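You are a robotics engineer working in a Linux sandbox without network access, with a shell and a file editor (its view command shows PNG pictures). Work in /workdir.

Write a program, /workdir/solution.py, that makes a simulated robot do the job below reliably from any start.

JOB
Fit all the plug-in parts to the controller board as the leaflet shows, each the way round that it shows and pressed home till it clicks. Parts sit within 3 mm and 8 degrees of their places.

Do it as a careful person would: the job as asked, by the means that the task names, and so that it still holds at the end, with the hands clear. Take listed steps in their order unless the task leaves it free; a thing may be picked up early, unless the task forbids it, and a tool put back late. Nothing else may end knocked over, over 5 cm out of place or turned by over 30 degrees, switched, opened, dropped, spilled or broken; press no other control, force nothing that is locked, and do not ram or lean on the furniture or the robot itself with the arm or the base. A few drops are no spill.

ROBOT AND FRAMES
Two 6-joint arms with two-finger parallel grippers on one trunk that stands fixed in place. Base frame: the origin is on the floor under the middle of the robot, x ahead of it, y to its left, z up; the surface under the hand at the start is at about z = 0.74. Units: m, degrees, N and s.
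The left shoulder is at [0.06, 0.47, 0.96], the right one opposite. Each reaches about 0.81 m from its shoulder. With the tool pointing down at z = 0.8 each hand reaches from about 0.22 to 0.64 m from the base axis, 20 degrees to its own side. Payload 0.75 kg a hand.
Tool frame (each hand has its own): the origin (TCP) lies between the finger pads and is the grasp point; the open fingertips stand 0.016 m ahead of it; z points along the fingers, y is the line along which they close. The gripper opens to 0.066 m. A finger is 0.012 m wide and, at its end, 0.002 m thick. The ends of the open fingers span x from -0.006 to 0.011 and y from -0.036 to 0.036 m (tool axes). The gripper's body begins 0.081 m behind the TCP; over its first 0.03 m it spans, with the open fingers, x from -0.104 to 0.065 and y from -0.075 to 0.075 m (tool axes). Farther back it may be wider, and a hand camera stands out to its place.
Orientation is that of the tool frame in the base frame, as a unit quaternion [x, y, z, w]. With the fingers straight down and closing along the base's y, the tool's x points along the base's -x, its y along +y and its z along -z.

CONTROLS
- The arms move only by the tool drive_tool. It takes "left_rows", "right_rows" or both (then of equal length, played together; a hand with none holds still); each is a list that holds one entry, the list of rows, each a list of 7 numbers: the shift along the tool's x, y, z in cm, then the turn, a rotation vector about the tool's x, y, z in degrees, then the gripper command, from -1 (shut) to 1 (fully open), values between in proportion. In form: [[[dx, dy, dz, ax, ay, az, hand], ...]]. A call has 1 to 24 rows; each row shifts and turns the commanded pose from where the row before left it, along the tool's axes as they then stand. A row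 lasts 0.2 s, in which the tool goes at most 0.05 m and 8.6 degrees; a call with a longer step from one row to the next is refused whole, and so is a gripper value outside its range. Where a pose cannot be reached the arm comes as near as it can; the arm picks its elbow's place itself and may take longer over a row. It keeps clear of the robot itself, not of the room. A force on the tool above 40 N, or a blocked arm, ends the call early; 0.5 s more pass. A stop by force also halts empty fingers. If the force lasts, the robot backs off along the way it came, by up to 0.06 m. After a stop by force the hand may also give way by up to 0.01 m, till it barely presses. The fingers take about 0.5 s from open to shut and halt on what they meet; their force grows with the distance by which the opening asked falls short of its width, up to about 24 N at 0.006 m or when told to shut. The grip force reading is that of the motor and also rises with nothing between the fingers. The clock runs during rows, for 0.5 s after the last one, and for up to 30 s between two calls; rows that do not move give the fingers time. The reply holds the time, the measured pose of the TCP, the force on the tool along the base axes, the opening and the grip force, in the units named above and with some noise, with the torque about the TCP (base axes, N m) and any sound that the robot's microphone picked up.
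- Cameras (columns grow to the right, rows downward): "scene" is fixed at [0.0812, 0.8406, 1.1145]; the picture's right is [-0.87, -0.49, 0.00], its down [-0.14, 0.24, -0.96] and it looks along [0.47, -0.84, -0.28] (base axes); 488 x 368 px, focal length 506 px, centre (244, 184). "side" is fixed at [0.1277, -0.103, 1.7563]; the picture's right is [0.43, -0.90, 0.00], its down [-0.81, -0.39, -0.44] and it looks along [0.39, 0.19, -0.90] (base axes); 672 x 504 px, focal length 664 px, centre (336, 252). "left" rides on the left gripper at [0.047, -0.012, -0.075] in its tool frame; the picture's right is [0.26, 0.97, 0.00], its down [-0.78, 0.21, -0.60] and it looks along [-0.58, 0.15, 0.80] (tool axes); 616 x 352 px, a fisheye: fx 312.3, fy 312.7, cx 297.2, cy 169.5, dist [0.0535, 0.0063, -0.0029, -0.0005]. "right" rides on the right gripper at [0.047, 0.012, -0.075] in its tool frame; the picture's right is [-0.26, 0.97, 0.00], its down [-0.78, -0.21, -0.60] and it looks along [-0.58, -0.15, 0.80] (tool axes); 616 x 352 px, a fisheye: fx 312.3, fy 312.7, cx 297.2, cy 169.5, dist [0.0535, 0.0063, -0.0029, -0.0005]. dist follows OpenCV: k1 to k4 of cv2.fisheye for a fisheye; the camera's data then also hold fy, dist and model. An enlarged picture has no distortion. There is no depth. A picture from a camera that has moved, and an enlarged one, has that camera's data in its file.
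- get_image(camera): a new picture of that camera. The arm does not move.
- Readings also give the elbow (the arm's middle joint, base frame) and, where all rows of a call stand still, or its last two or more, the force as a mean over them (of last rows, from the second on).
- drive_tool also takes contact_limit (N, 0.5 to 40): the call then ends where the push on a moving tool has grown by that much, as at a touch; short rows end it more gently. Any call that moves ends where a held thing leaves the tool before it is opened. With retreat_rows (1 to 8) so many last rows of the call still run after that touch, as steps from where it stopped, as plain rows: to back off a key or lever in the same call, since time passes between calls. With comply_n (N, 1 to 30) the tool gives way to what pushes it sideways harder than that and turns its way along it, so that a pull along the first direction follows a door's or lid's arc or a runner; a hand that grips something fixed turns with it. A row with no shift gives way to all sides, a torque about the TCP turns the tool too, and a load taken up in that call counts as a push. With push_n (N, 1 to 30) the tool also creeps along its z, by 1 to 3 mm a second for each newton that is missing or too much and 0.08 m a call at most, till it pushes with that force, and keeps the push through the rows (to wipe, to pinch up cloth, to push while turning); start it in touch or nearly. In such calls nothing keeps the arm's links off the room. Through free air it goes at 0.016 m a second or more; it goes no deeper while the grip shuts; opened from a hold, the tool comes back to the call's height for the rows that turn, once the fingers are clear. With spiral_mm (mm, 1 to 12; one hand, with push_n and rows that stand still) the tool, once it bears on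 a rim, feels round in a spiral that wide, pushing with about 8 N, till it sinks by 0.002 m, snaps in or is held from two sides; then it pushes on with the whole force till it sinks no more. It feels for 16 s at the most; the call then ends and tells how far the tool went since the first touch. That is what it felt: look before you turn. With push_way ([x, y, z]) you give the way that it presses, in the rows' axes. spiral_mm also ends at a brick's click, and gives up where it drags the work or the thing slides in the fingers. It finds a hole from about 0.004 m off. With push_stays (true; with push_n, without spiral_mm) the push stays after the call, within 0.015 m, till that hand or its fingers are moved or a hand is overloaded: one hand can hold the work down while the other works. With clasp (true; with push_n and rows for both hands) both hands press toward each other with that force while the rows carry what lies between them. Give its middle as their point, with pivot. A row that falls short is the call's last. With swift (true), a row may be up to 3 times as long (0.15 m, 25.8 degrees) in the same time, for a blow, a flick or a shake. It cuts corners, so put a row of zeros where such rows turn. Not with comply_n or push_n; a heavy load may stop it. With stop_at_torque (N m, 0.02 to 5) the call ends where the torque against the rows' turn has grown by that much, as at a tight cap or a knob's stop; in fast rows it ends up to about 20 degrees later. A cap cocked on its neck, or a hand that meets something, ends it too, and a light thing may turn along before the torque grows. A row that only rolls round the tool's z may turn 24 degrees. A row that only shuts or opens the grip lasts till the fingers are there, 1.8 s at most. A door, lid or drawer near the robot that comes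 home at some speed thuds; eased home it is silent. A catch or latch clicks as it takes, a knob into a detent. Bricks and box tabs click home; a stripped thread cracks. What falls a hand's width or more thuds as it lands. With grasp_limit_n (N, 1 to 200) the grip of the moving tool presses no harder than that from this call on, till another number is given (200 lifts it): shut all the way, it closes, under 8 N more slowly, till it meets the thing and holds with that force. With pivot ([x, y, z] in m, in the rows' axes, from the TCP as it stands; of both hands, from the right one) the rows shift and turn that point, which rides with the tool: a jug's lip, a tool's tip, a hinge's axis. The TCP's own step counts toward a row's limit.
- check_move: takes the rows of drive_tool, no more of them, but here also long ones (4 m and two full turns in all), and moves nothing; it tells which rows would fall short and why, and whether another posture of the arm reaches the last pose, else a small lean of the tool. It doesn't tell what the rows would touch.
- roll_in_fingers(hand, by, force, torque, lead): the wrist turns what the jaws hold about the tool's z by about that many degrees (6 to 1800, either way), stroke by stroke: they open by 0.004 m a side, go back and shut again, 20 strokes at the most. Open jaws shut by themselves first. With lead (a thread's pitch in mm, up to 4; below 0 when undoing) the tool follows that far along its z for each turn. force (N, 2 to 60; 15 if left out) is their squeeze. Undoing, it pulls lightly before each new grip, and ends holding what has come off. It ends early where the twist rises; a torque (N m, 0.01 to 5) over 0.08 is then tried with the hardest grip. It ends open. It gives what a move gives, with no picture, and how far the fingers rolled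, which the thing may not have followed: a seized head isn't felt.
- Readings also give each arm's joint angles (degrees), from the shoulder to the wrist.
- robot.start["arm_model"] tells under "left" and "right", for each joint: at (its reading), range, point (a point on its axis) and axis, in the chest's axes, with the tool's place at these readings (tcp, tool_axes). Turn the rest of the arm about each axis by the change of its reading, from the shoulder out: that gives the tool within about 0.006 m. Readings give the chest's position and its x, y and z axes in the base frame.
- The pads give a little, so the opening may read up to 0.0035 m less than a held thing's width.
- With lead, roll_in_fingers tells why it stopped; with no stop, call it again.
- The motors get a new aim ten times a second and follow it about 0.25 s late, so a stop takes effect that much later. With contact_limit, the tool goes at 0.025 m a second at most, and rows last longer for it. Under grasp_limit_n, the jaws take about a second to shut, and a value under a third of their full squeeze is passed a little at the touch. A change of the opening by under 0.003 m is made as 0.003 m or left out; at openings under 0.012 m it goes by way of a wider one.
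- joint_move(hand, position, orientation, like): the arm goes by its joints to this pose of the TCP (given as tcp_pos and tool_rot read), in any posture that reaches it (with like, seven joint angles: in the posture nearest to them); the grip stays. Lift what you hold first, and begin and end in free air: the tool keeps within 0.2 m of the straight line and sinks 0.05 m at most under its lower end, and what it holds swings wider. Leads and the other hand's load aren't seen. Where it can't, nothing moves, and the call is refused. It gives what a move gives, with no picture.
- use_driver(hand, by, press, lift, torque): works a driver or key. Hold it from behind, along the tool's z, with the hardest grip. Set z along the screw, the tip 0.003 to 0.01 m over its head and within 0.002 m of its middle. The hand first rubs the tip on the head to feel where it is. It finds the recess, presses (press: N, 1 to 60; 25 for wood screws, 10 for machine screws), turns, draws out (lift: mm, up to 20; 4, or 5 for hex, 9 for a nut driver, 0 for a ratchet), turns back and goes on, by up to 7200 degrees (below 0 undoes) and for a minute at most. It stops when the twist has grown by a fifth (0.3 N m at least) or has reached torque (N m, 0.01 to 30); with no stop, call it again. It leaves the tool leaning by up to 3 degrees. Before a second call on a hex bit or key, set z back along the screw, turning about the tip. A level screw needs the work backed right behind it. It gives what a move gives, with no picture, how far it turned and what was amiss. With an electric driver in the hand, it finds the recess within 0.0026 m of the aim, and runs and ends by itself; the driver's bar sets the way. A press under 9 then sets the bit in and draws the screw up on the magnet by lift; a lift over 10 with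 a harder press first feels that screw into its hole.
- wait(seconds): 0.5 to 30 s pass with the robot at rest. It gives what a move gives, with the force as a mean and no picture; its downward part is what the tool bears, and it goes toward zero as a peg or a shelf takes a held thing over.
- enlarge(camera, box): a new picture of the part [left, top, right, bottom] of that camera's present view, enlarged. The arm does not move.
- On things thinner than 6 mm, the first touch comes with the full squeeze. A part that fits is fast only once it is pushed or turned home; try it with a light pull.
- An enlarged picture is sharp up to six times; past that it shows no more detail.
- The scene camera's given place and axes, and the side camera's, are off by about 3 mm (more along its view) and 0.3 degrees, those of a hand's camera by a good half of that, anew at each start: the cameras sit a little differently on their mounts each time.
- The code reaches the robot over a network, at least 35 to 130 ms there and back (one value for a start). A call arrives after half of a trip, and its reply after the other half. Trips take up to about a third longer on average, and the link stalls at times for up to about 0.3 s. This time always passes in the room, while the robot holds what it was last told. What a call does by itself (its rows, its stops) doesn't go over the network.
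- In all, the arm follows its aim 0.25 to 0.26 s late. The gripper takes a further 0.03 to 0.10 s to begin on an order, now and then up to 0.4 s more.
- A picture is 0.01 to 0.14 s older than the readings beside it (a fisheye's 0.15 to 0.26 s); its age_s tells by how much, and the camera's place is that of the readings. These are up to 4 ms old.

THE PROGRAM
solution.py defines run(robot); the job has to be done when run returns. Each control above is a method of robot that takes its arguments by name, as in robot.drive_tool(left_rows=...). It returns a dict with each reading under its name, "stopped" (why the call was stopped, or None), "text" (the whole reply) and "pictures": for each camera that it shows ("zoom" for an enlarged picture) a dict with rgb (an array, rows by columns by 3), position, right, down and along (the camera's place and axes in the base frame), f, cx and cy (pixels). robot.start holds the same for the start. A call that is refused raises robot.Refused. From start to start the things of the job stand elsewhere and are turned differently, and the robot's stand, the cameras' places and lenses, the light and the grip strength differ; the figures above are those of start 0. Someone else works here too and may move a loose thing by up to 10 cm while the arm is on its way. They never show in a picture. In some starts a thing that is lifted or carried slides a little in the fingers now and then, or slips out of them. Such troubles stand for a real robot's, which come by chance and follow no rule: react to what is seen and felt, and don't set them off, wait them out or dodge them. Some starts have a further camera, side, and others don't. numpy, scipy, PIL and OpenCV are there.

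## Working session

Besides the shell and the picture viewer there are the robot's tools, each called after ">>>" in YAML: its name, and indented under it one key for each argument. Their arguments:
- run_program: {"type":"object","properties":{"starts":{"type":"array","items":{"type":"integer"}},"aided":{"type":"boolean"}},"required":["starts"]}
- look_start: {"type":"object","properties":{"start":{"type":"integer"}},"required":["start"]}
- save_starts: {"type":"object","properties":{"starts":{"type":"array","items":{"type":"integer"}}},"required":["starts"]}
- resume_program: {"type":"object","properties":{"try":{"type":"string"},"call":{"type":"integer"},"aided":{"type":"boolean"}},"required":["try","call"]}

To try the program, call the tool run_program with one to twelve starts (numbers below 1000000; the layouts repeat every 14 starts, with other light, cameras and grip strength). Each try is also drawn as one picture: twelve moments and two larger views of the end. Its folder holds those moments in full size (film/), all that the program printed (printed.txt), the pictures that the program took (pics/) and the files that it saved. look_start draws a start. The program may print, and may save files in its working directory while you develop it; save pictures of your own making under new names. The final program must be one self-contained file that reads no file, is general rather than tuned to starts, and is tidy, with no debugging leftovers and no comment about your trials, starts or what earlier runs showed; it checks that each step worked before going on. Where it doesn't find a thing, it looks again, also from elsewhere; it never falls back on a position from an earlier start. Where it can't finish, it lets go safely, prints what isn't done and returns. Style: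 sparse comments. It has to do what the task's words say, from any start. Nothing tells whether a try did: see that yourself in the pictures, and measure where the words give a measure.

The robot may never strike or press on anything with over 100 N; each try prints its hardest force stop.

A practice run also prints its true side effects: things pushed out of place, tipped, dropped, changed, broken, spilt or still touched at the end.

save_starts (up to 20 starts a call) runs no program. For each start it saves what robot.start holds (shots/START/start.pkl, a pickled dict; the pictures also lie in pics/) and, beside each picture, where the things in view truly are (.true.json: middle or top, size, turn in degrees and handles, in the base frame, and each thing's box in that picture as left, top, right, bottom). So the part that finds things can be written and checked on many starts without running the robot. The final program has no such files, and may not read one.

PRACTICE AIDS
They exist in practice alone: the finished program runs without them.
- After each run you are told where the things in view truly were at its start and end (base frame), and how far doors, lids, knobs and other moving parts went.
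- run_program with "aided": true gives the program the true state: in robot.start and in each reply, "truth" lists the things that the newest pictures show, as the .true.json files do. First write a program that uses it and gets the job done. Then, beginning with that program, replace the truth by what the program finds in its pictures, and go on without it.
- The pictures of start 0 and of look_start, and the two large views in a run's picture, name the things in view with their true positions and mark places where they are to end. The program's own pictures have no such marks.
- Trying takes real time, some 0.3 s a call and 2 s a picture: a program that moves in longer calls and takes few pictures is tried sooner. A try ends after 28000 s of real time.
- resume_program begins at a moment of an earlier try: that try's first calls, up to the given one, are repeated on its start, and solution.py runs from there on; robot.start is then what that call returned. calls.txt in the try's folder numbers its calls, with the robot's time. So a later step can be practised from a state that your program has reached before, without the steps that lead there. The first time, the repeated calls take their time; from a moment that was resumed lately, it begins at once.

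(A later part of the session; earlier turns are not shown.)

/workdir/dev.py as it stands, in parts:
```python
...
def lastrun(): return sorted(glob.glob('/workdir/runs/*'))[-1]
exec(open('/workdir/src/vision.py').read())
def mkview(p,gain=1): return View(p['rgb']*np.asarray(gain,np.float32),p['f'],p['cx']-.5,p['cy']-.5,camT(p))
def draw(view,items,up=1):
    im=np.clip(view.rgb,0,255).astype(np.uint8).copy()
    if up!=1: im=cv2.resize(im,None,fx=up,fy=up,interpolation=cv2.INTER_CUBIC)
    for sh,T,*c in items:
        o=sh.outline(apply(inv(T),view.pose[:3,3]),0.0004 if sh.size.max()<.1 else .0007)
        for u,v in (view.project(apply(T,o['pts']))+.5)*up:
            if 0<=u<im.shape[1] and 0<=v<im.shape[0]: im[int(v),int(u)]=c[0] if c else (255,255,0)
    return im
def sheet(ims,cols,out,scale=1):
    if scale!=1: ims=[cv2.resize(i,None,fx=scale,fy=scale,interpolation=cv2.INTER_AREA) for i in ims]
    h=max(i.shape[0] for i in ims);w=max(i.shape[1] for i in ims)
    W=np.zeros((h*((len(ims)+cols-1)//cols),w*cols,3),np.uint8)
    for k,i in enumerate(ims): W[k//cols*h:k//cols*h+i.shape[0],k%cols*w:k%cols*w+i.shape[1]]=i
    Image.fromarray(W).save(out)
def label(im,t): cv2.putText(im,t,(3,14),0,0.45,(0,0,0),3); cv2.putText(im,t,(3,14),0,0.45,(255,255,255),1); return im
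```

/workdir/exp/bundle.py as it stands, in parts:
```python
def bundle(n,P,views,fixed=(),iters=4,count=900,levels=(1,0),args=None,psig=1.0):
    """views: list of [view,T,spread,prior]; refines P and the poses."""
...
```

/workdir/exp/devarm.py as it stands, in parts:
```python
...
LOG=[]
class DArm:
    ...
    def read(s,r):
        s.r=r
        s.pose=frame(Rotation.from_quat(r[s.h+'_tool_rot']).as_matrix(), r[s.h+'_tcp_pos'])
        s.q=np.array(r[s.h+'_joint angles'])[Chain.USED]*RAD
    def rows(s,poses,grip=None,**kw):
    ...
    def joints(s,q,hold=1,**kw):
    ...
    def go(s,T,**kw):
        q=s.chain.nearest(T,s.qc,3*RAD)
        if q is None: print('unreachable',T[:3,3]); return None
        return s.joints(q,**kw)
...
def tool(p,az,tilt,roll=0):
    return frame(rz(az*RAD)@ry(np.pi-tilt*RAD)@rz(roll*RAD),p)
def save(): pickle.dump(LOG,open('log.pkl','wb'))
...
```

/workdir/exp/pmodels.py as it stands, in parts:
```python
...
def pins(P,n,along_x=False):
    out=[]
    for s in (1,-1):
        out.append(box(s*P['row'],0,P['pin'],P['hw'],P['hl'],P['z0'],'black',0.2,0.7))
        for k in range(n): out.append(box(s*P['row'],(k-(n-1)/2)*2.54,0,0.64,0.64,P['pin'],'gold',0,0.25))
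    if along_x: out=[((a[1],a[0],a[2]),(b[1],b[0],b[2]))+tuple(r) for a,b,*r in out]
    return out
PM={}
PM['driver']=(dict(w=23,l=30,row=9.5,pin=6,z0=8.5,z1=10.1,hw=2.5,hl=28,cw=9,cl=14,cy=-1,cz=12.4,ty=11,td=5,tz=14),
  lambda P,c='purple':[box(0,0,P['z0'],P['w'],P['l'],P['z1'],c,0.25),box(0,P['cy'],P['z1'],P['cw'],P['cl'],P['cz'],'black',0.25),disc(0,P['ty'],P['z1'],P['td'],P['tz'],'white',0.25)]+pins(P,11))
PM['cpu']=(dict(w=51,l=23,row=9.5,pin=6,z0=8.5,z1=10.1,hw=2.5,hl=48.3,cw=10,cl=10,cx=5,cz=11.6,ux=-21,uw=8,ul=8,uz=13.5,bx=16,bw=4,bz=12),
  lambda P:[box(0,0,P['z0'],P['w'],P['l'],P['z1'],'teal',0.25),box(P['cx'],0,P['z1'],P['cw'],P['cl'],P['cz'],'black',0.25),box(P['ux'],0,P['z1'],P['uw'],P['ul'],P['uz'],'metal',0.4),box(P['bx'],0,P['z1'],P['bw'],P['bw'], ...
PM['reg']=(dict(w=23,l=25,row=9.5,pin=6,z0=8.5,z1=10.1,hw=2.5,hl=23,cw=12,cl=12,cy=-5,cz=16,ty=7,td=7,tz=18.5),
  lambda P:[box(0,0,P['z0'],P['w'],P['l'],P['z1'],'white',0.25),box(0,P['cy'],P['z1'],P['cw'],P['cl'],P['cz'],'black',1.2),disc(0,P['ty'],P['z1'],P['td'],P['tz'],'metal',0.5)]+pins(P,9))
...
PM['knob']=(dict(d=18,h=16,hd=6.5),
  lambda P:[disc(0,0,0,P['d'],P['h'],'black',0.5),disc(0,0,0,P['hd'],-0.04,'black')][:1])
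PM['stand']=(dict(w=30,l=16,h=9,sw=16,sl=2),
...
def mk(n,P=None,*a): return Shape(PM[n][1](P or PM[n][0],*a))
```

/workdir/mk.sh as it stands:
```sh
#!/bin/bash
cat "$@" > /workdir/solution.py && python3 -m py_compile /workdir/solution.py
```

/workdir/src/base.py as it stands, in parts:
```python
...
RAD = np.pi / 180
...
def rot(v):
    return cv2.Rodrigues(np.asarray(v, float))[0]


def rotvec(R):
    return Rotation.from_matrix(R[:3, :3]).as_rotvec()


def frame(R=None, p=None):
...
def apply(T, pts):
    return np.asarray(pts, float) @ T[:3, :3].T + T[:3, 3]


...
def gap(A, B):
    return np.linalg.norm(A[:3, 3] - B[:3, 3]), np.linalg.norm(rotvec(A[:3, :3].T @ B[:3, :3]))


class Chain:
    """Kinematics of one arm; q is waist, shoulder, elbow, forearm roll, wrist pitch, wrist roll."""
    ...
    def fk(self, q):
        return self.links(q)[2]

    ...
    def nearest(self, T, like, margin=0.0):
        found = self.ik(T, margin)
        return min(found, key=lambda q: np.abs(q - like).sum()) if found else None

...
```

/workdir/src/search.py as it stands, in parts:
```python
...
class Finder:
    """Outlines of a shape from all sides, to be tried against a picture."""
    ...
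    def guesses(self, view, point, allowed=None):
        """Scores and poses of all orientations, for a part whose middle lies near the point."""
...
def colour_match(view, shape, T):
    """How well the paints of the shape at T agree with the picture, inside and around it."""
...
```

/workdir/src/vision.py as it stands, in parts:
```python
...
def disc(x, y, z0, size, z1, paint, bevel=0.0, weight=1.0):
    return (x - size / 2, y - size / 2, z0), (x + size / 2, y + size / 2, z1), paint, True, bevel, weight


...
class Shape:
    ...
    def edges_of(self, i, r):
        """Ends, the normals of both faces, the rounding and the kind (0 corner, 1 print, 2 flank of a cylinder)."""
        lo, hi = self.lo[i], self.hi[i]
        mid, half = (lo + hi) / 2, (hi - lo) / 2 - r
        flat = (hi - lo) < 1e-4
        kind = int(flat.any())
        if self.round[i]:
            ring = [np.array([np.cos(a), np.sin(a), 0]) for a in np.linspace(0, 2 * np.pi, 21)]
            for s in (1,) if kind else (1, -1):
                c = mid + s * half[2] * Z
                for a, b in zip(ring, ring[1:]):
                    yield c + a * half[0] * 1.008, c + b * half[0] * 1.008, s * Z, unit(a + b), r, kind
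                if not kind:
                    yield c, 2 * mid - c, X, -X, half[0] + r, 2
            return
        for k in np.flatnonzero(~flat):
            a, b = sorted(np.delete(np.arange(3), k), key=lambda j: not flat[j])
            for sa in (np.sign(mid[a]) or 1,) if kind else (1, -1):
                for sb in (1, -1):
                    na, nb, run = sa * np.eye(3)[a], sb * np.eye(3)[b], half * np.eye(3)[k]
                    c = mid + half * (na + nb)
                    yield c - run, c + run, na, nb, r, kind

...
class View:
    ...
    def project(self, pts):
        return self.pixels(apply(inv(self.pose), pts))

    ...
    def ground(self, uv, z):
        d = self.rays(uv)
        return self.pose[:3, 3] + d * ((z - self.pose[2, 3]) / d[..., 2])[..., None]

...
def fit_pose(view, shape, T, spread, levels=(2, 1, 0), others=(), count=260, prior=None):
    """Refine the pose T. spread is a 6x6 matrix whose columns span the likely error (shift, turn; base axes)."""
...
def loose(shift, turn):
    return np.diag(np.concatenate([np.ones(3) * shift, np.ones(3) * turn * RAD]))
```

```bash
cd /workdir && cat > tmp/cal.py <<'EOF'
exec(open('dev.py').read()); exec(open('src/search.py').read()); exec(open('exp/pmodels.py').read()); exec(open('exp/bundle.py').read())
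import time
F={}
def getF(n,*a):
    if (n,a) not in F: F[n,a]=Finder(mk(n,None,*a))
    return F[n,a]
def locate(v,f,p,K=10,allowed=None):
    sc,ax,mid=f.guesses(v,p,allowed); out=[]; used=[]
    for i in np.argsort(-sc)[:400]:
        if any(np.trace(ax[i].T@u)>1+2*np.cos(22*RAD) for u in used): continue
        used.append(ax[i]); R=rot(rotvec(ax[i].astype(float)))
        T=frame(R,mid[i]-R@f.shape.middle)
        T,q,_=fit_pose(v,f.shape,T,loose(.006,15),(2,2,1,1,0),count=140)
        out.append((q+.5*colour_match(v,f.shape,T),q,sc[i],T))
        if len(used)>=K: break
    return sorted(out,key=lambda o:-o[0])
fits=pickle.load(open('tmp/fits7.pkl','rb'))
UP=dict(driver=[Z],sink=[Z],plug=[-Y],cpu=[Z],reg=[Z],relay=[Y],knob=[Z],fuse=[Y],stand=[Z])
out=[]
for tag,a,pic,T in fits:
    v=mkview(pic); f=getF(tag); p=apply(T,f.shape.middle)
    r=locate(v,f,p,6,lambda ax:np.max([ax[:,2,:]@u for u in UP[tag]],0)>0.9)
    out.append([tag,a,pic,r[0][3]]); print(tag,np.round(r[0][:3],2),r[0][3][2,:3])
pickle.dump(out,open('tmp/fits7b.pkl','wb'))
for s in (1,2,7,8):
    L=[l for l in pickle.load(open('runs/008_start%d/log.pkl'%s,'rb')) if l['kind']=='pic']
    print(s,[l['tag'] for l in L])
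ims=[]
for s in (1,2,7,8):
    ims+=[label(l['pic']['rgb'].copy(),'%d %s'%(s,l['tag'])) for l in pickle.load(open('runs/008_start%d/log.pkl'%s,'rb')) if l['kind']=='pic']
sheet(ims,6,'tmp/b.png',.42)
EOF
python3 tmp/cal.py
```

```text
driver [0.91 0.55 0.7 ] [ 0.0084 -0.0192  0.9998]
driver [0.75 0.41 0.68] [ 0.0094 -0.0057  0.9999]
driver [0.74 0.39 0.65] [ 0.0317 -0.0114  0.9994]
sink [0.79 0.65 0.64] [-0.0144 -0.0129  0.9998]
sink [0.62 0.49 0.68] [0.0007 0.1249 0.9922]
sink [0.82 0.7  0.65] [0.0314 0.0106 0.9995]
plug [0.99 0.57 0.74] [ 0.0013 -0.987   0.1605]
plug [0.85 0.46 0.78] [ 0.0164 -0.9997  0.0207]
plug [0.84 0.44 0.81] [ 0.0225 -0.9997  0.0082]
sink [0.91 0.77 0.68] [-0.0067  0.0153  0.9999]
sink [0.69 0.55 0.62] [-0.0086 -0.0087  0.9999]
sink [0.55 0.41 0.64] [ 0.0716 -0.0215  0.9972]
plug [0.91 0.49 0.71] [ 0.0281 -0.9856  0.167 ]
plug [0.86 0.46 0.67] [ 0.0162 -0.9997  0.0155]
plug [0.93 0.52 0.83] [ 0.0229 -0.9996  0.0178]
cpu [0.73 0.42 0.62] [-0.0486  0.0424  0.9979]
cpu [0.54 0.22 0.7 ] [0.0302 0.0025 0.9995]
cpu [0.53 0.24 0.58] [-0.0381  0.1026  0.994 ]
reg [0.79 0.53 0.68] [0.0295 0.0186 0.9994]
reg [0.7  0.43 0.65] [0.0483 0.0223 0.9986]
reg [0.71 0.43 0.74] [0.0124 0.0087 0.9999]
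relay [0.79 0.43 0.74] [-0.0022  0.9996  0.0285]
relay [0.81 0.47 0.79] [-0.0267  0.9963 -0.0819]
relay [0.94 0.56 0.85] [0.0333 0.9994 0.0099]
knob [0.97 0.63 0.83] [0.0455 0.0204 0.9988]
knob [1.05 0.7  0.86] [ 0.0423 -0.0525  0.9977]
knob [1.   0.67 0.83] [ 0.0174 -0.0086  0.9998]
fuse [0.94 0.57 0.8 ] [ 0.0236  0.9977 -0.0639]
fuse [0.74 0.38 0.71] [0.2157 0.9701 0.111 ]
fuse [0.78 0.44 0.75] [-0.0144  0.9994 -0.0302]
stand [1.11 0.69 0.8 ] [-0.0164 -0.0104  0.9998]
stand [1.12 0.72 0.8 ] [-0.0172 -0.0131  0.9998]
stand [1.11 0.71 0.86] [0.0162 0.0026 0.9999]
1 ['heat sink', 'heat sink']
2 ['heat sink', 'heat sink']
7 ['green terminal plug', 'green terminal plug', 'white regulator module', 'white regulator module']
8 ['red driver module', 'red driver module', 'purple driver module', 'purple driver module', 'yellow driver module', 'yellow driver module', 'knob', 'knob']
```

View /workdir/tmp/b.png

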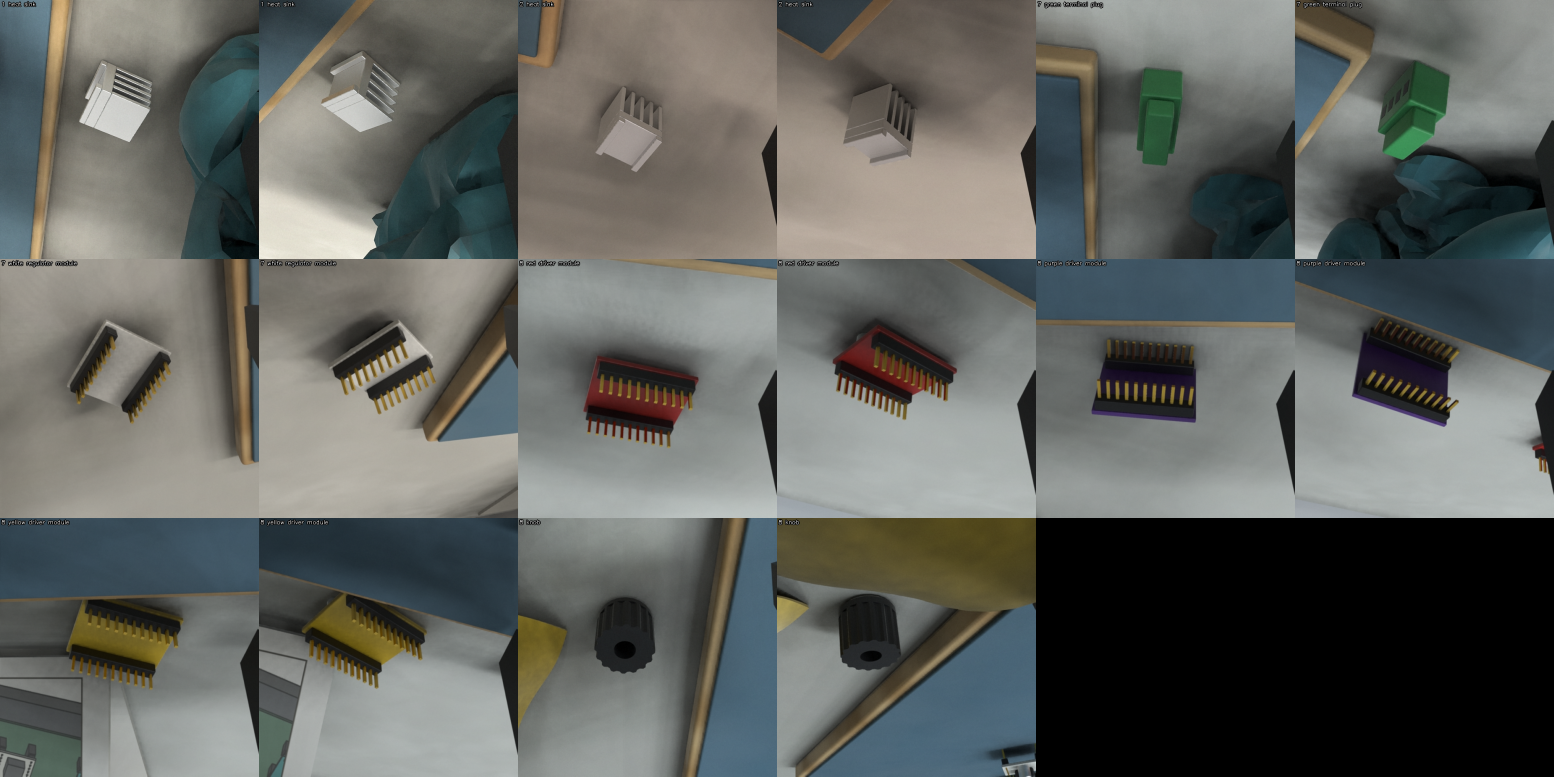

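```bash
cd /workdir && cat > tmp/cal2.py <<'EOF'
src=open('tmp/cal.py').read().split("fits=pickle")[0]; exec(src)
out=pickle.load(open('tmp/fits7b.pkl','rb'))
for o in out:
    if o[0]=='driver': o[1]=('purple',)
cen=[(280,240),(240,220),(270,305),(245,290),(300,280),(290,250),(285,265),(300,255),(295,335),(295,265),(265,290),(265,265),(300,295),(265,290),(255,275),(220,260)]
L=[l for s in (1,2,7,8) for l in pickle.load(open('runs/008_start%d/log.pkl'%s,'rb')) if l['kind']=='pic']
names=[('sink',)]*4+[('plug',)]*2+[('reg',)]*2+[('driver','red')]*2+[('driver','purple')]*2+[('driver','yellow')]*2+[('knob',)]*2
ims=[]
for l,c,n in zip(L,cen,names):
    v=mkview(l['pic']); f=getF(*n); p=v.ground(c,0.748)
    r=locate(v,f,p,12); T=r[0][3]; print(n,[np.round(x[:3],2).tolist() for x in r[:3]],T[2,:3])
    ims.append(draw(v,[(f.shape,T)])[max(0,c[1]-160):,max(0,c[0]-160):][:320,:320]); out.append([n[0],n[1:],l['pic'],T])
pickle.dump(out,open('tmp/fits8.pkl','wb'))
sheet(ims,6,'tmp/a.png',.8)
EOF
python3 tmp/cal2.py
```

```text
('sink',) [[0.94, 0.84, 0.63], [0.94, 0.84, 0.64], [0.79, 0.7, 0.62]] [ 0.9992 -0.0175  0.0371]
('sink',) [[0.86, 0.75, 0.6], [0.86, 0.75, 0.58], [0.85, 0.74, 0.62]] [ 0.9993 -0.0022  0.0364]
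('sink',) [[0.78, 0.67, 0.59], [0.78, 0.67, 0.59], [0.78, 0.67, 0.56]] [ 0.0085  0.0309 -0.9995]
('sink',) [[0.52, 0.36, 0.62], [0.5, 0.34, 0.62], [0.46, 0.33, 0.6]] [-0.5487  0.7766  0.3096]
('plug',) [[0.89, 0.49, 0.81], [0.88, 0.49, 0.82], [0.85, 0.46, 0.78]] [ 0.013  -0.0092 -0.9999]
('plug',) [[0.75, 0.42, 0.76], [0.75, 0.41, 0.7], [0.7, 0.35, 0.76]] [ 0.0043  0.0206 -0.9998]
('reg',) [[0.55, 0.38, 0.6], [0.54, 0.38, 0.66], [0.53, 0.37, 0.61]] [ 0.0513 -0.0988 -0.9938]
('reg',) [[0.6, 0.4, 0.64], [0.55, 0.36, 0.64], [0.41, 0.25, 0.61]] [-0.0303  0.133  -0.9906]
('driver', 'red') [[0.61, 0.29, 0.74], [0.6, 0.28, 0.68], [0.6, 0.28, 0.75]] [ 0.1176  0.0656 -0.9909]
('driver', 'red') [[0.62, 0.27, 0.74], [0.61, 0.27, 0.74], [0.6, 0.25, 0.68]] [-0.0257 -0.0848 -0.9961]
('driver', 'purple') [[0.59, 0.3, 0.73], [0.59, 0.29, 0.72], [0.57, 0.31, 0.69]] [0.9909 0.0158 0.1339]
('driver', 'purple') [[0.6, 0.31, 0.71], [0.59, 0.3, 0.75], [0.59, 0.29, 0.72]] [-0.9938 -0.0198  0.1095]
('driver', 'yellow') [[0.61, 0.27, 0.73], [0.6, 0.27, 0.7], [0.6, 0.27, 0.71]] [-0.2162 -0.0696 -0.9739]
('driver', 'yellow') [[0.58, 0.23, 0.75], [0.58, 0.23, 0.7], [0.57, 0.23, 0.71]] [-0.2053 -0.0943 -0.9741]
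('knob',) [[0.82, 0.52, 0.8], [0.81, 0.51, 0.81], [0.81, 0.51, 0.81]] [ 0.056  -0.0216 -0.9982]
('knob',) [[0.91, 0.6, 0.79], [0.91, 0.6, 0.79], [0.9, 0.6, 0.79]] [ 0.0244  0.0323 -0.9992]
```

View /workdir/tmp/a.png

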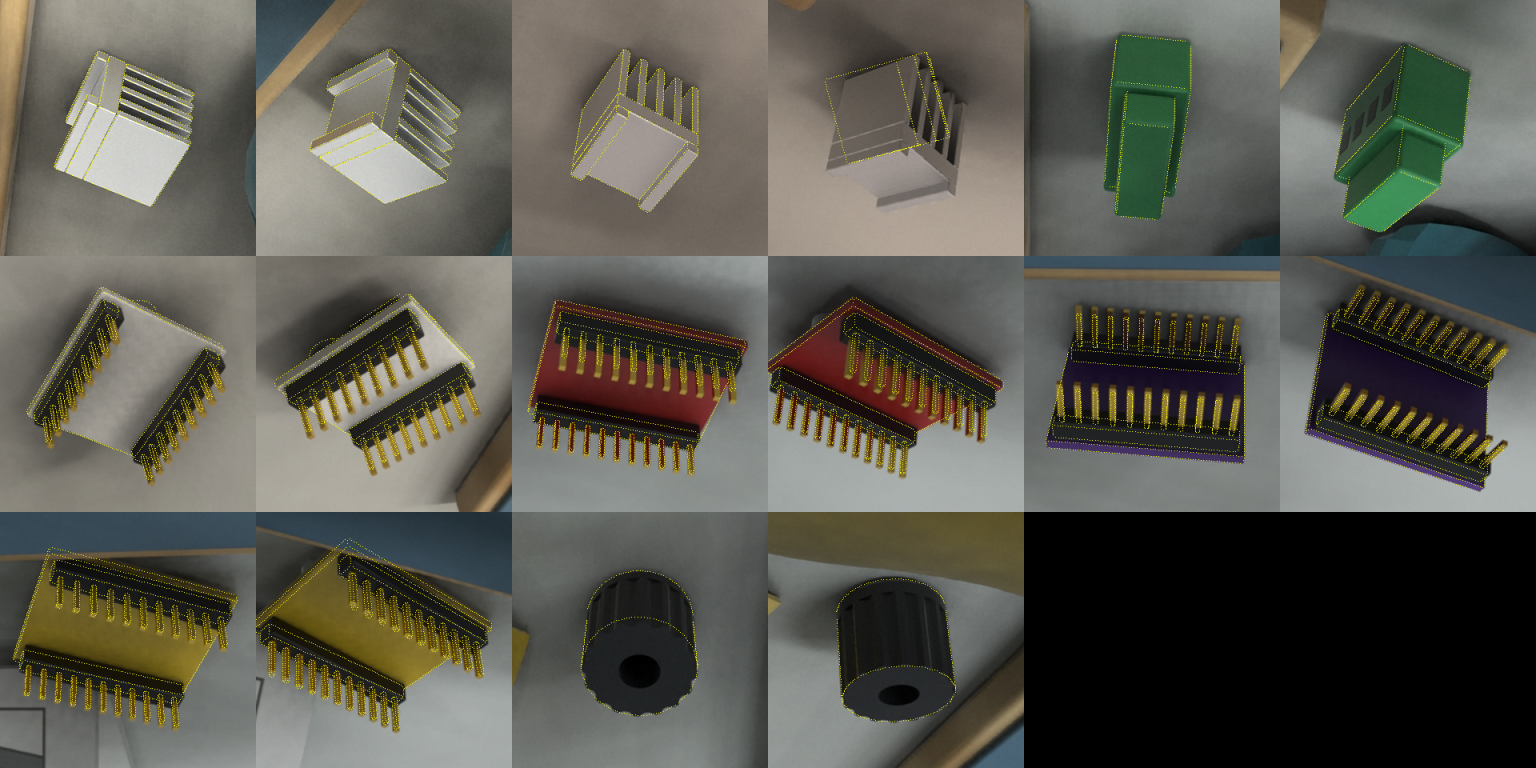

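```bash
cd /workdir && python3 - <<'EOF'
s=open('exp/pmodels.py').read()
s=s.replace("0,0.64,0.64,P['pin'],'gold',0,0.25)","0,P['pw'],P['pw'],P['pin'],'gold',0,0.5)")
s=s.replace("row=9.5,pin=6,z0=8.5,z1=10.1,hw=2.5,hl=28,cw=9,cl=14,cy=-1,cz=12.4,ty=11,td=5,tz=14","row=9.5,pw=0.8,pin=6.7,z0=9.2,z1=10.8,hw=2.5,hl=28,cw=9,cl=14,cy=-1,cz=13,ty=11,td=5,tz=14.5")
s=s.replace("row=9.5,pin=6,z0=8.5,z1=10.1,hw=2.5,hl=48.3,cw=10,cl=10,cx=5,cz=11.6,ux=-21,uw=8,ul=8,uz=13.5,bx=16,bw=4,bz=12","row=9.5,pw=0.8,pin=6.7,z0=9.2,z1=10.8,hw=2.5,hl=48.3,cw=9,cl=9,cx=4,cz=12,ux=-21.5,uw=7.5,ul=8,uz=14,bx=15,bw=4,bz=12.7")
s=s.replace("row=9.5,pin=6,z0=8.5,z1=10.1,hw=2.5,hl=23,cw=12,cl=12,cy=-5,cz=16,ty=7,td=7,tz=18.5","row=9.5,pw=0.8,pin=6.7,z0=9.2,z1=10.8,hw=2.5,hl=23,cw=11,cl=11,cy=-4,cz=17,ty=7.5,td=6.5,tz=19")
s=s.replace("""lambda P:[disc(0,0,0,P['d'],P['h'],'black',0.5),disc(0,0,0,P['hd'],-0.04,'black')][:1])""","""lambda P:[disc(0,0,0,P['d'],P['h'],'black',0.5),disc(0,0,-0.04,P['hd'],0,'hole',0,2)])""")
open('exp/pmodels.py','w').write(s)
s=open('src/vision.py').read()
s=s.replace("for s in (1,) if kind else (1, -1):\n                c = mid","for s in (np.sign(mid[2]),) if kind else (1, -1):\n                c = mid")
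open('src/vision.py','w').write(s)
EOF
cat > tmp/cal3.py <<'EOF'
src=open('tmp/cal.py').read().split("fits=pickle")[0]; exec(src)
import sys
out=pickle.load(open('tmp/fits8.pkl','rb'))
FIX=dict(driver=('row','w','l'),cpu=('row','w','l','pw','pin'),reg=('row','w','l'),sink=('w','l'),plug=('w',),relay=('w',),fuse=(),knob=(),stand=())
res={};ims=[]
for n in FIX:
    o=[x for i,x in enumerate(out) if x[0]==n and i not in (36,)]
    views=[]
    for x in o:
        v=mkview(x[2]); T,q,_=fit_pose(v,mk(n,None,*x[1]),x[3],loose(.003,8),(2,1,1,0))
        views.append([v,T,loose(.003 if FIX[n] else .002,8),T])
    P=dict(PM[n][0])
    if n=='cpu': P.update({k:res['driver'][k] for k in ('pw','pin')})
    res[n]=bundle(n,P,views,FIX[n],iters=6,args=[tuple(x[1]) for x in o])
    for V,x in list(zip(views,o))[::2]:
        sh=mk(n,res[n],*x[1]); c=V[0].project(apply(V[1],sh.middle)).astype(int)
        ims.append(draw(V[0],[(sh,V[1])])[max(0,c[1]-150):,max(0,c[0]-150):][:300,:300])
pickle.dump(res,open('tmp/Pparts.pkl','wb'))
sheet(ims,7,'tmp/a.png',.8)
EOF
time python3 tmp/cal3.py
```

```text
driver pw=0.82(1) pin=6.00(3) z0=9.63(3) z1=11.21(3) hw=3.37(3) hl=27.80(4) cw=8.82(4) cl=13.88(7) cy=-2.09(4) cz=13.71(5) ty=11.07(6) td=5.29(6) tz=14.75(6)
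quality [0.57 0.57 0.54 0.42 0.47 0.44 0.42 0.43 0.47]
cpu z0=9.41(5) z1=10.99(5) hw=3.32(7) hl=48.58(11) cw=9.86(9) cl=9.73(6) cx=2.92(6) cz=12.23(7) ux=-22.55(5) uw=7.39(7) ul=7.75(7) uz=14.46(7) bx=16.01(9) bw=4.09(7) bz=12.99(8)
quality [0.49 0.44 0.44]
reg pw=0.79(2) pin=6.02(5) z0=9.49(5) z1=11.06(5) hw=3.35(4) hl=22.70(6) cw=10.58(5) cl=11.06(8) cy=-3.67(5) cz=17.39(7) ty=7.66(4) td=6.57(4) tz=18.48(7)
quality [0.66 0.62 0.64 0.5  0.58]
sink h=16.70(4) rz=1.79(3) bz=4.82(3) rw=1.95(3) fw=1.28(1)
quality [0.65 0.49 0.71 0.78 0.51 0.51 0.86 0.76 0.67]
plug l=11.98(4) h=20.98(5) tw=19.66(5) tl=7.54(3) tz=6.89(3) hp=5.08(2) hw=3.04(3) h0=11.11(4) h1=15.10(4) sd=3.40(100)
quality [0.64 0.58 0.53 0.65 0.58 0.6  0.54 0.45]
relay l=16.11(7) h=29.77(11) z0=7.96(10) bx=7.49(12) bl=9.54(15) bw=0.69(25)
quality [0.47 0.51 0.59]
fuse w=19.36(21) l=5.04(8) h=19.57(18) z0=7.08(9) bx=4.70(6) bl=0.60(10) bw=5.78(11)
quality [0.68 0.42 0.55]
knob d=18.08(12) h=15.76(11) hd=6.40(7)
quality [0.62 0.7  0.67 0.62 0.69]
stand w=29.86(25) l=16.10(14) h=9.05(8) sw=15.97(19) sl=2.14(5)
quality [0.76 0.72 0.7 ]
real	0m10.814s
user	0m10.789s
sys	0m0.127s
```

View /workdir/tmp/a.png

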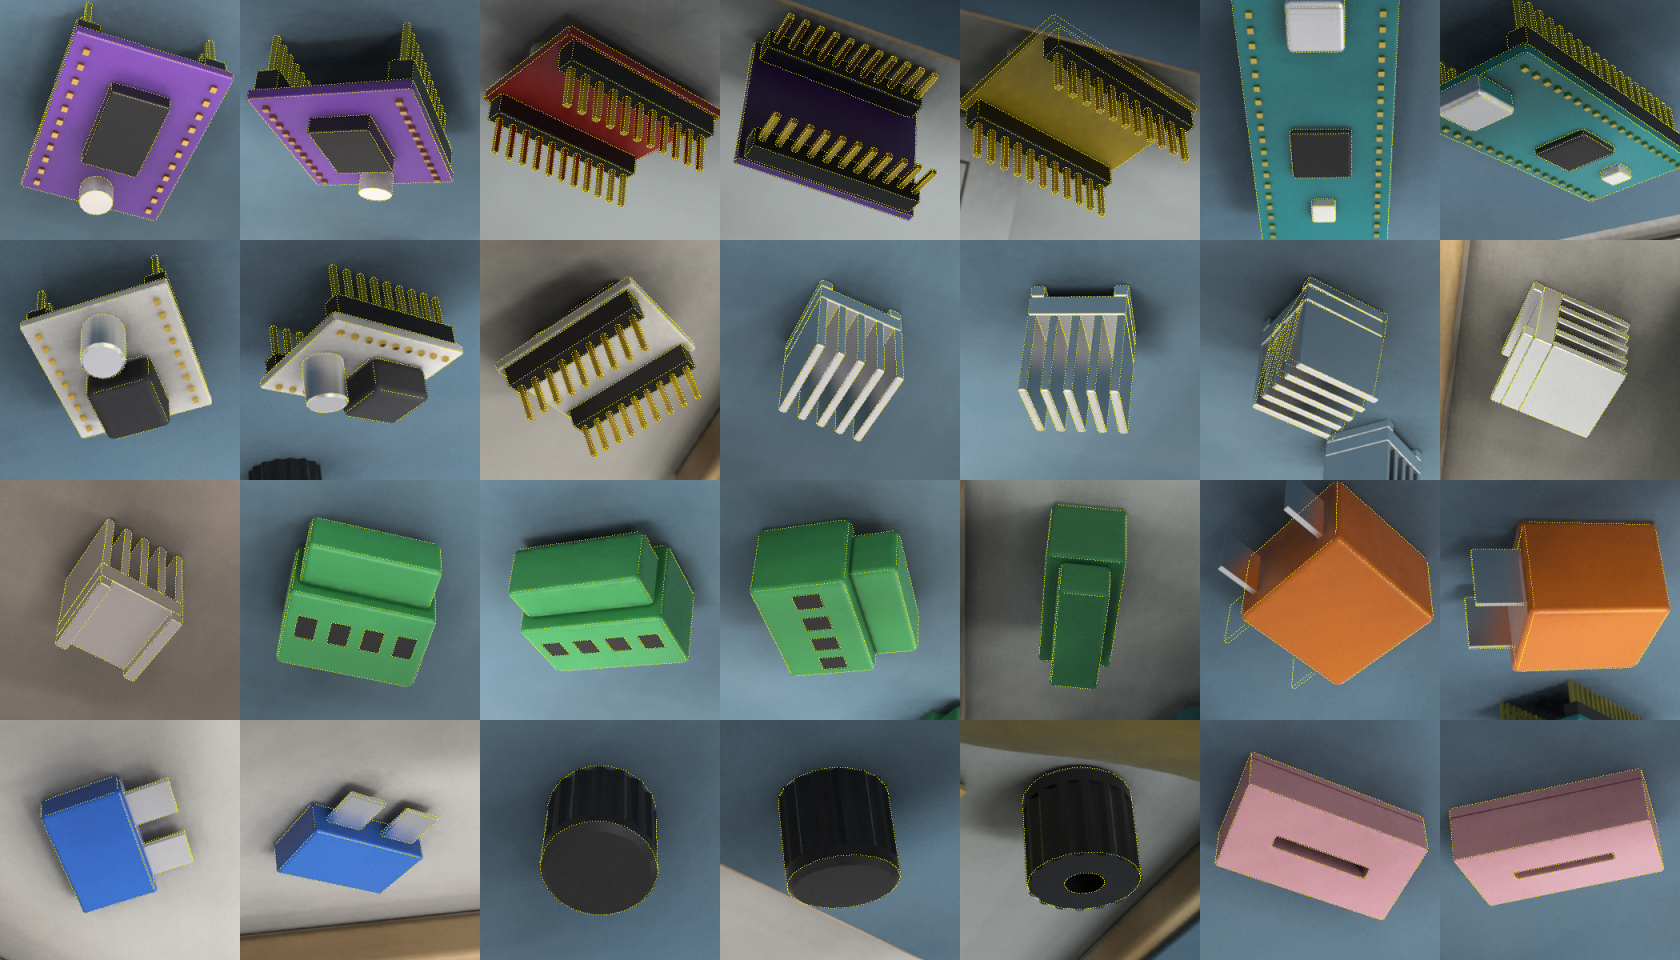

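```bash
cd /workdir
cat > tmp/fr.py <<'EOF'
exec(open('dev.py').read())
st=pickle.load(open('shots/4/start.pkl','rb'))
print(st['arm_model']['left'])
for run in ('007_start4','008_start8'):
  L=[l for l in pickle.load(open('runs/%s/log.pkl'%run,'rb')) if l['kind']=='move']
  for h in ('left',):
    ch=Chain(st['arm_model'][h],np.array([0,0,.96])); prev=None; k=0
    for l in L:
        if l['h']!=h: continue
        q=np.array(l['r'][h+'_joint angles'])[Chain.USED]; qc=l['qc']/RAD
        T=frame(Rotation.from_quat(l['r'][h+'_tool_rot']).as_matrix(),l['r'][h+'_tcp_pos']); F=ch.fk(q*RAD)
        if prev is not None and k<22: print(np.round(q-qc,1),np.round(qc-prev,1),np.round((T[:3,3]-F[:3,3])*1e3,1),np.round(gap(T,F)[1]/RAD,2)); k+=1
        prev=qc
    print()
import collections
for s in range(14):
    t=json.load(open('shots/%d/pics/000_side.true.json'%s))['things']
    print(s,[(x['name'][:6],x['tilt'],x['foot_top_z']) for x in t if x['tilt'] not in (0,90) or (x['tilt']==90 and x['name'][:5] not in('green','orang'))])
EOF
python3 tmp/fr.py
```

```text
{'at': [41.27, 11.26, 0.0, 89.21, 0.0, 80.8, 41.11], 'range': [[-175.0, 175.0], [-104.0, 70.0], [0.0, 0.0], [2.0, 178.0], [-175.0, 175.0], [-105.0, 126.0], [-175.0, 175.0]], 'point': [[0.06, 0.47, -0.048], [0.06, 0.47, 0.0], [0.06, 0.47, 0.0], [0.1479, 0.3928, 0.2826], [0.2957, 0.2631, 0.2462], [0.3696, 0.1982, 0.2281], [0.3679, 0.1998, 0.1234]], 'axis': [[0.0, 0.0, -1.0], [0.6596, 0.7516, 0.0], [0.0, 0.0, 0.0], [0.6596, 0.7516, 0.0], [-0.7391, 0.6487, 0.1818], [0.6597, 0.7516, 0.0], [0.0166, -0.0146, 0.9998]], 'slides': [False, False, False, False, False, False, False], 'tcp': [0.3664, 0.2012, 0.0284], 'tool_axes': [[-0.9999, 0.002, 0.0159], [0.0022, 0.9999, 0.0146], [-0.0158, 0.0146, -0.9998]]}
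[ 0.3 -0.1 -0.9  0.5  0.7  0.1] [-0.   3.6  0.8  0.  -4.4 -0. ] [-0.1 -0.4  0.1] 0.09
[-0.3  0.9 -0.6  1.3  0.1 -1.4] [  9.5  -5.4   8.  -34.5  -6.3  72.1] [-0.   0.4 -0. ] 0.09
[-0.3 -0.1 -0.9  1.4  0.1 -1.6] [ 0.   4.2  0.4 -4.9 -3.7  5.6] [ 0.   0.3 -0.3] 0.06
[ 0.4  0.9  0.1  1.6 -0.1 -1.3] [-22.7  -4.    5.7 -77.4 -56.4  -0.2] [ 0.4  0.5 -0. ] 0.05
[ 0.4 -0.3  0.2  0.9 -0.3 -0.6] [ 0.   4.7 -0.   8.2  1.8 -9.2] [ 0.4 -0.3  0.4] 0.18
[ 0.4  1.   0.5  1.6  0.1 -1.3] [  0.   -7.6  -0.3 -13.2  -3.4  15. ] [0.5 0.3 0.1] 0.19
[-0.1 -0.1  0.  -0.2  0.2  0.4] [ 21.3  12.8 -29.8 121.9  79.4 -83.2] [ 0.3 -0.   0.2] 0.05
[-0.1 -0.4 -0.5  0.3  0.5  0.1] [ 0.   3.1  0.9 -0.  -4.  -0. ] [ 0.4 -0.2  0.3] 0.13
[-0.4  1.  -0.5  0.9  0.  -0.9] [  8.3  -5.9   9.3 -29.1  -8.6  64.6] [-0.2 -0.  -0.3] 0.1
[-0.3 -0.5 -0.5  1.   0.4 -1.2] [ 0.   3.6  0.4 -3.  -3.5  3.6] [0.3 0.2 0.2] 0.11
[ 0.6  1.1 -0.3  1.1  0.1 -0.6] [-19.9  -4.3   6.5 -94.2 -64.2  21.5] [-0.  -0.6  0.2] 0.15
[ 0.6 -0.3 -0.3  0.5 -0.4 -0. ] [-0.   4.1  0.   5.9  2.3 -6.8] [ 0.   0.1 -0.3] 0.05
[ 0.6  1.3 -0.   0.9 -0.2 -0.6] [ 0.  -6.7 -0.3 -9.6 -4.  11.1] [0.2 0.1 0. ] 0.06
[-0.4  1.2 -1.1  0.   0.  -0. ] [  9.2 -10.9  13.6 129.9  68.5 -94. ] [-0.3 -0.1 -0.2] 0.08
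[-0.2 -0.4 -0.4  0.3  0.2 -0.1] [-0.   4.3  0.8  0.  -5.1 -0. ] [ 0.5 -0.   0.2] 0.12
[-0.3  0.4 -0.4  1.2 -0.1 -1.4] [ 11.2  -5.2   7.  -42.1  -3.4  82.2] [-0.1 -0.  -0. ] 0.17
[-0.1 -0.4 -0.7  1.   0.1 -1. ] [-0.   5.   0.4 -8.3 -3.7  9.1] [-0.  -0.2  0.2] 0.05
[ 0.7  0.8 -0.5  1.1 -0.1  0. ] [-27.   -3.9   5.  -55.9 -50.9 -28.3] [-0.1 -0.2  0.2] 0.11
[ 0.7 -0.7 -0.2  0.5 -0.6  0.2] [ -0.    5.6  -0.   10.7   1.  -12. ] [ 0.1  0.2 -0.1] 0.1
[ 0.5  0.9  0.1  1.3 -0.3 -0.9] [  0.   -9.1  -0.3 -17.5  -2.3  19.7] [-0.1  0.3  0.2] 0.11
[-0.3 -0.6  0.1  0.3  0.5  0.1] [ 21.9  17.2 -37.9 113.   75.6 -70.7] [-0.3 -0.3 -0.2] 0.05
[-0.3 -0.4 -0.6  0.3  0.4  0. ] [ 0.   3.3  0.8  0.  -4.1 -0. ] [-0.5 -0.3 -0.6] 0.09

[ 0.3  0.9 -1.2  0.4  1.2  0.4] [ 0.   2.4  1.1  0.  -3.4 -0. ] [ 0.4 -0.3  0.8] 0.12
[-0.1  1.9 -0.9  1.3  0.3 -0.9] [  5.6 -10.3  19.2 -20.9 -15.4  42.1] [ 0.3 -0.2  0.4] 0.1
[-0.1  0.1 -0.6  1.3  0.2 -0.9] [-0.   3.1 -0.  -1.1 -2.8  1.6] [ 0.5 -0.4  0.7] 0.17
[-0.1  2.  -0.5  1.1  0.2 -0.6] [ 0.  -4.9 -0.4  1.9  4.9 -2.7] [ 0.1 -0.3  0.1] 0.15
[-0.1  0.2  0.   0.1  0.2  0.5] [  2.1   6.1 -13.4  20.2  13.9 -41. ] [-0.2 -0.2 -0.7] 0.04
[-0.1  0.4 -1.   0.5  0.7  0.2] [ 0.   2.4  1.   0.  -3.4 -0. ] [-0.2 -0.   0. ] 0.13
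[-0.1  2.1 -1.4  1.   0.8 -0.9] [  5.7  -9.1  16.7 -21.5 -14.   43. ] [-0.1 -0.5  0.4] 0.08
[-0.   0.1 -0.7  0.9  0.3 -0.6] [ 0.   3.   0.1 -1.3 -2.9  1.7] [0.3 0.6 0.2] 0.09
[-0.   1.6 -0.2  0.6  0.2 -0.1] [ 0.  -4.9 -0.6  2.1  5.  -2.9] [0.3 0.5 0.3] 0.13
[ 0.4  0.2 -0.3 -0.3  0.8  0.8] [ -0.6   7.4 -11.6  20.7   2.7 -41.8] [-0.2 -0.1 -0.3] 0.05
[ 0.4  0.1 -0.7 -0.1  0.8  0.6] [ 0.   2.8  0.3  0.  -3.1 -0. ] [-0.  -0.3 -0.1] 0.07
[-0.1  2.  -1.1  1.2  1.  -1.2] [  5.4  -1.8  -0.5 -19.5   3.6  39.9] [0.3 0.4 0.2] 0.09
[-0.1  0.6 -1.5  1.   1.2 -1.2] [-0.   3.  -0.  -0.9 -2.8  1.4] [ 0.3 -0.4  0.4] 0.19
[-0.1  2.4 -1.1  0.6  0.9 -0.2] [ 0.  -4.7 -0.5  1.5  4.9 -2.3] [ 0.3 -0.2 -0.1] 0.05

0 []
1 [('heat s', 90, [0.74, 0.754])]
2 [('heat s', 180, [0.74, 0.757])]
3 [('purple', 177, [0.739, 0.755])]
4 []
5 [('heat s', 90, [0.74, 0.754])]
6 [('heat s', 90, [0.74, 0.754])]
7 [('green ', 180, [0.74, 0.761]), ('white ', 176, [0.739, 0.759])]
8 [('red dr', 177, [0.739, 0.755]), ('purple', 83, [0.739, 0.764]), ('yellow', 168, [0.737, 0.757])]
9 [('white ', 176, [0.739, 0.759])]
10 []
11 [('red dr', 177, [0.739, 0.755])]
12 [('red dr', 177, [0.739, 0.755]), ('white ', 176, [0.739, 0.759])]
13 [('purple', 37, [0.739, 0.768]), ('green ', 180, [0.74, 0.761])]
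```

```bash
cd /workdir && cat > exp/e4.py <<'EOF'
def run(robot):
    L,R=DArm(robot,'left'),DArm(robot,'right')
    R.go(tool([0.35,-0.4,1.0],0,0))
    A=L
    A.go(tool([0.53,0.05,0.86],-40,35),hold=2)
    q0=A.qc.copy(); one=np.ones(6)*RAD
    def at(*offs,tag=''):
        A.rows([A.chain.fk(q0+one*o) for o in offs]); LOG[-1]['tag']=tag
    def wait(s):
        r=robot.wait(seconds=s); A.read(r); LOG.append(dict(kind='move',h=A.h,cmd=A.cmd.copy(),qc=A.qc.copy(),r=r,tag='wait'))
    at(-1.5,-3,-3); at(-1.5,0,tag='up'); wait(.5); wait(1); wait(2); wait(4); wait(8)
    at(1.5,3,3); at(1.5,0,tag='down'); wait(.5); wait(1); wait(2)
    for k in range(1,9): at(.3*k,tag='step')
    for k in range(7,-1,-1): at(.3*k,tag='step')
    for s in (1,-1):
        at(1.5*s,3*s,3*s); at(1.5*s,0,-1.3*s,1.1*s,-.9*s,.7*s,-.5*s,.3*s,0,0,tag='dither'); wait(2)
    for s in (1,-1):
        at(1.5*s,3*s,3*s); at(1.5*s,0,-1.3*s,-1.3*s,1.*s,1.*s,-.7*s,-.7*s,.4*s,.4*s,0,0,tag='dither2'); wait(2)
    b=np.array(robot.start['truth'][0]['centre']); rng=np.random.default_rng(1)
    for A,B in ((L,R),(R,L)):
        sg=1 if A is L else -1
        B.go(tool([0.3,-sg*0.4,1.0],0,0))
        n=0
        while n<24:
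            p=b+[rng.uniform(-.07,.05),rng.uniform(-.07,.07),0.0]; d=p-A.chain.shoulder; az=np.arctan2(d[1],d[0])/RAD
            T=tool(p,az+rng.uniform(-40,40),rng.uniform(0,48),rng.uniform(-70,70))@frame(None,[0.02,0,-rng.uniform(.07,.12)])
            q=A.chain.nearest(T,A.qc,5*RAD)
            if q is None or abs(q[3])>100*RAD or T[2,3]<0.835 or apply(T,[0.06,0,-0.075])[2]<0.86: continue
            if min(A.chain.fk(A.qc+(q-A.qc)*t)[2,3] for t in np.linspace(0,1,12))<0.83: continue
            A.joints(q,hold=3); A.pic([160,0,440,280],'board'); n+=1
    save()
EOF
./mk.sh src/base.py exp/devarm.py exp/e4.py
```

```text
(no output)
```

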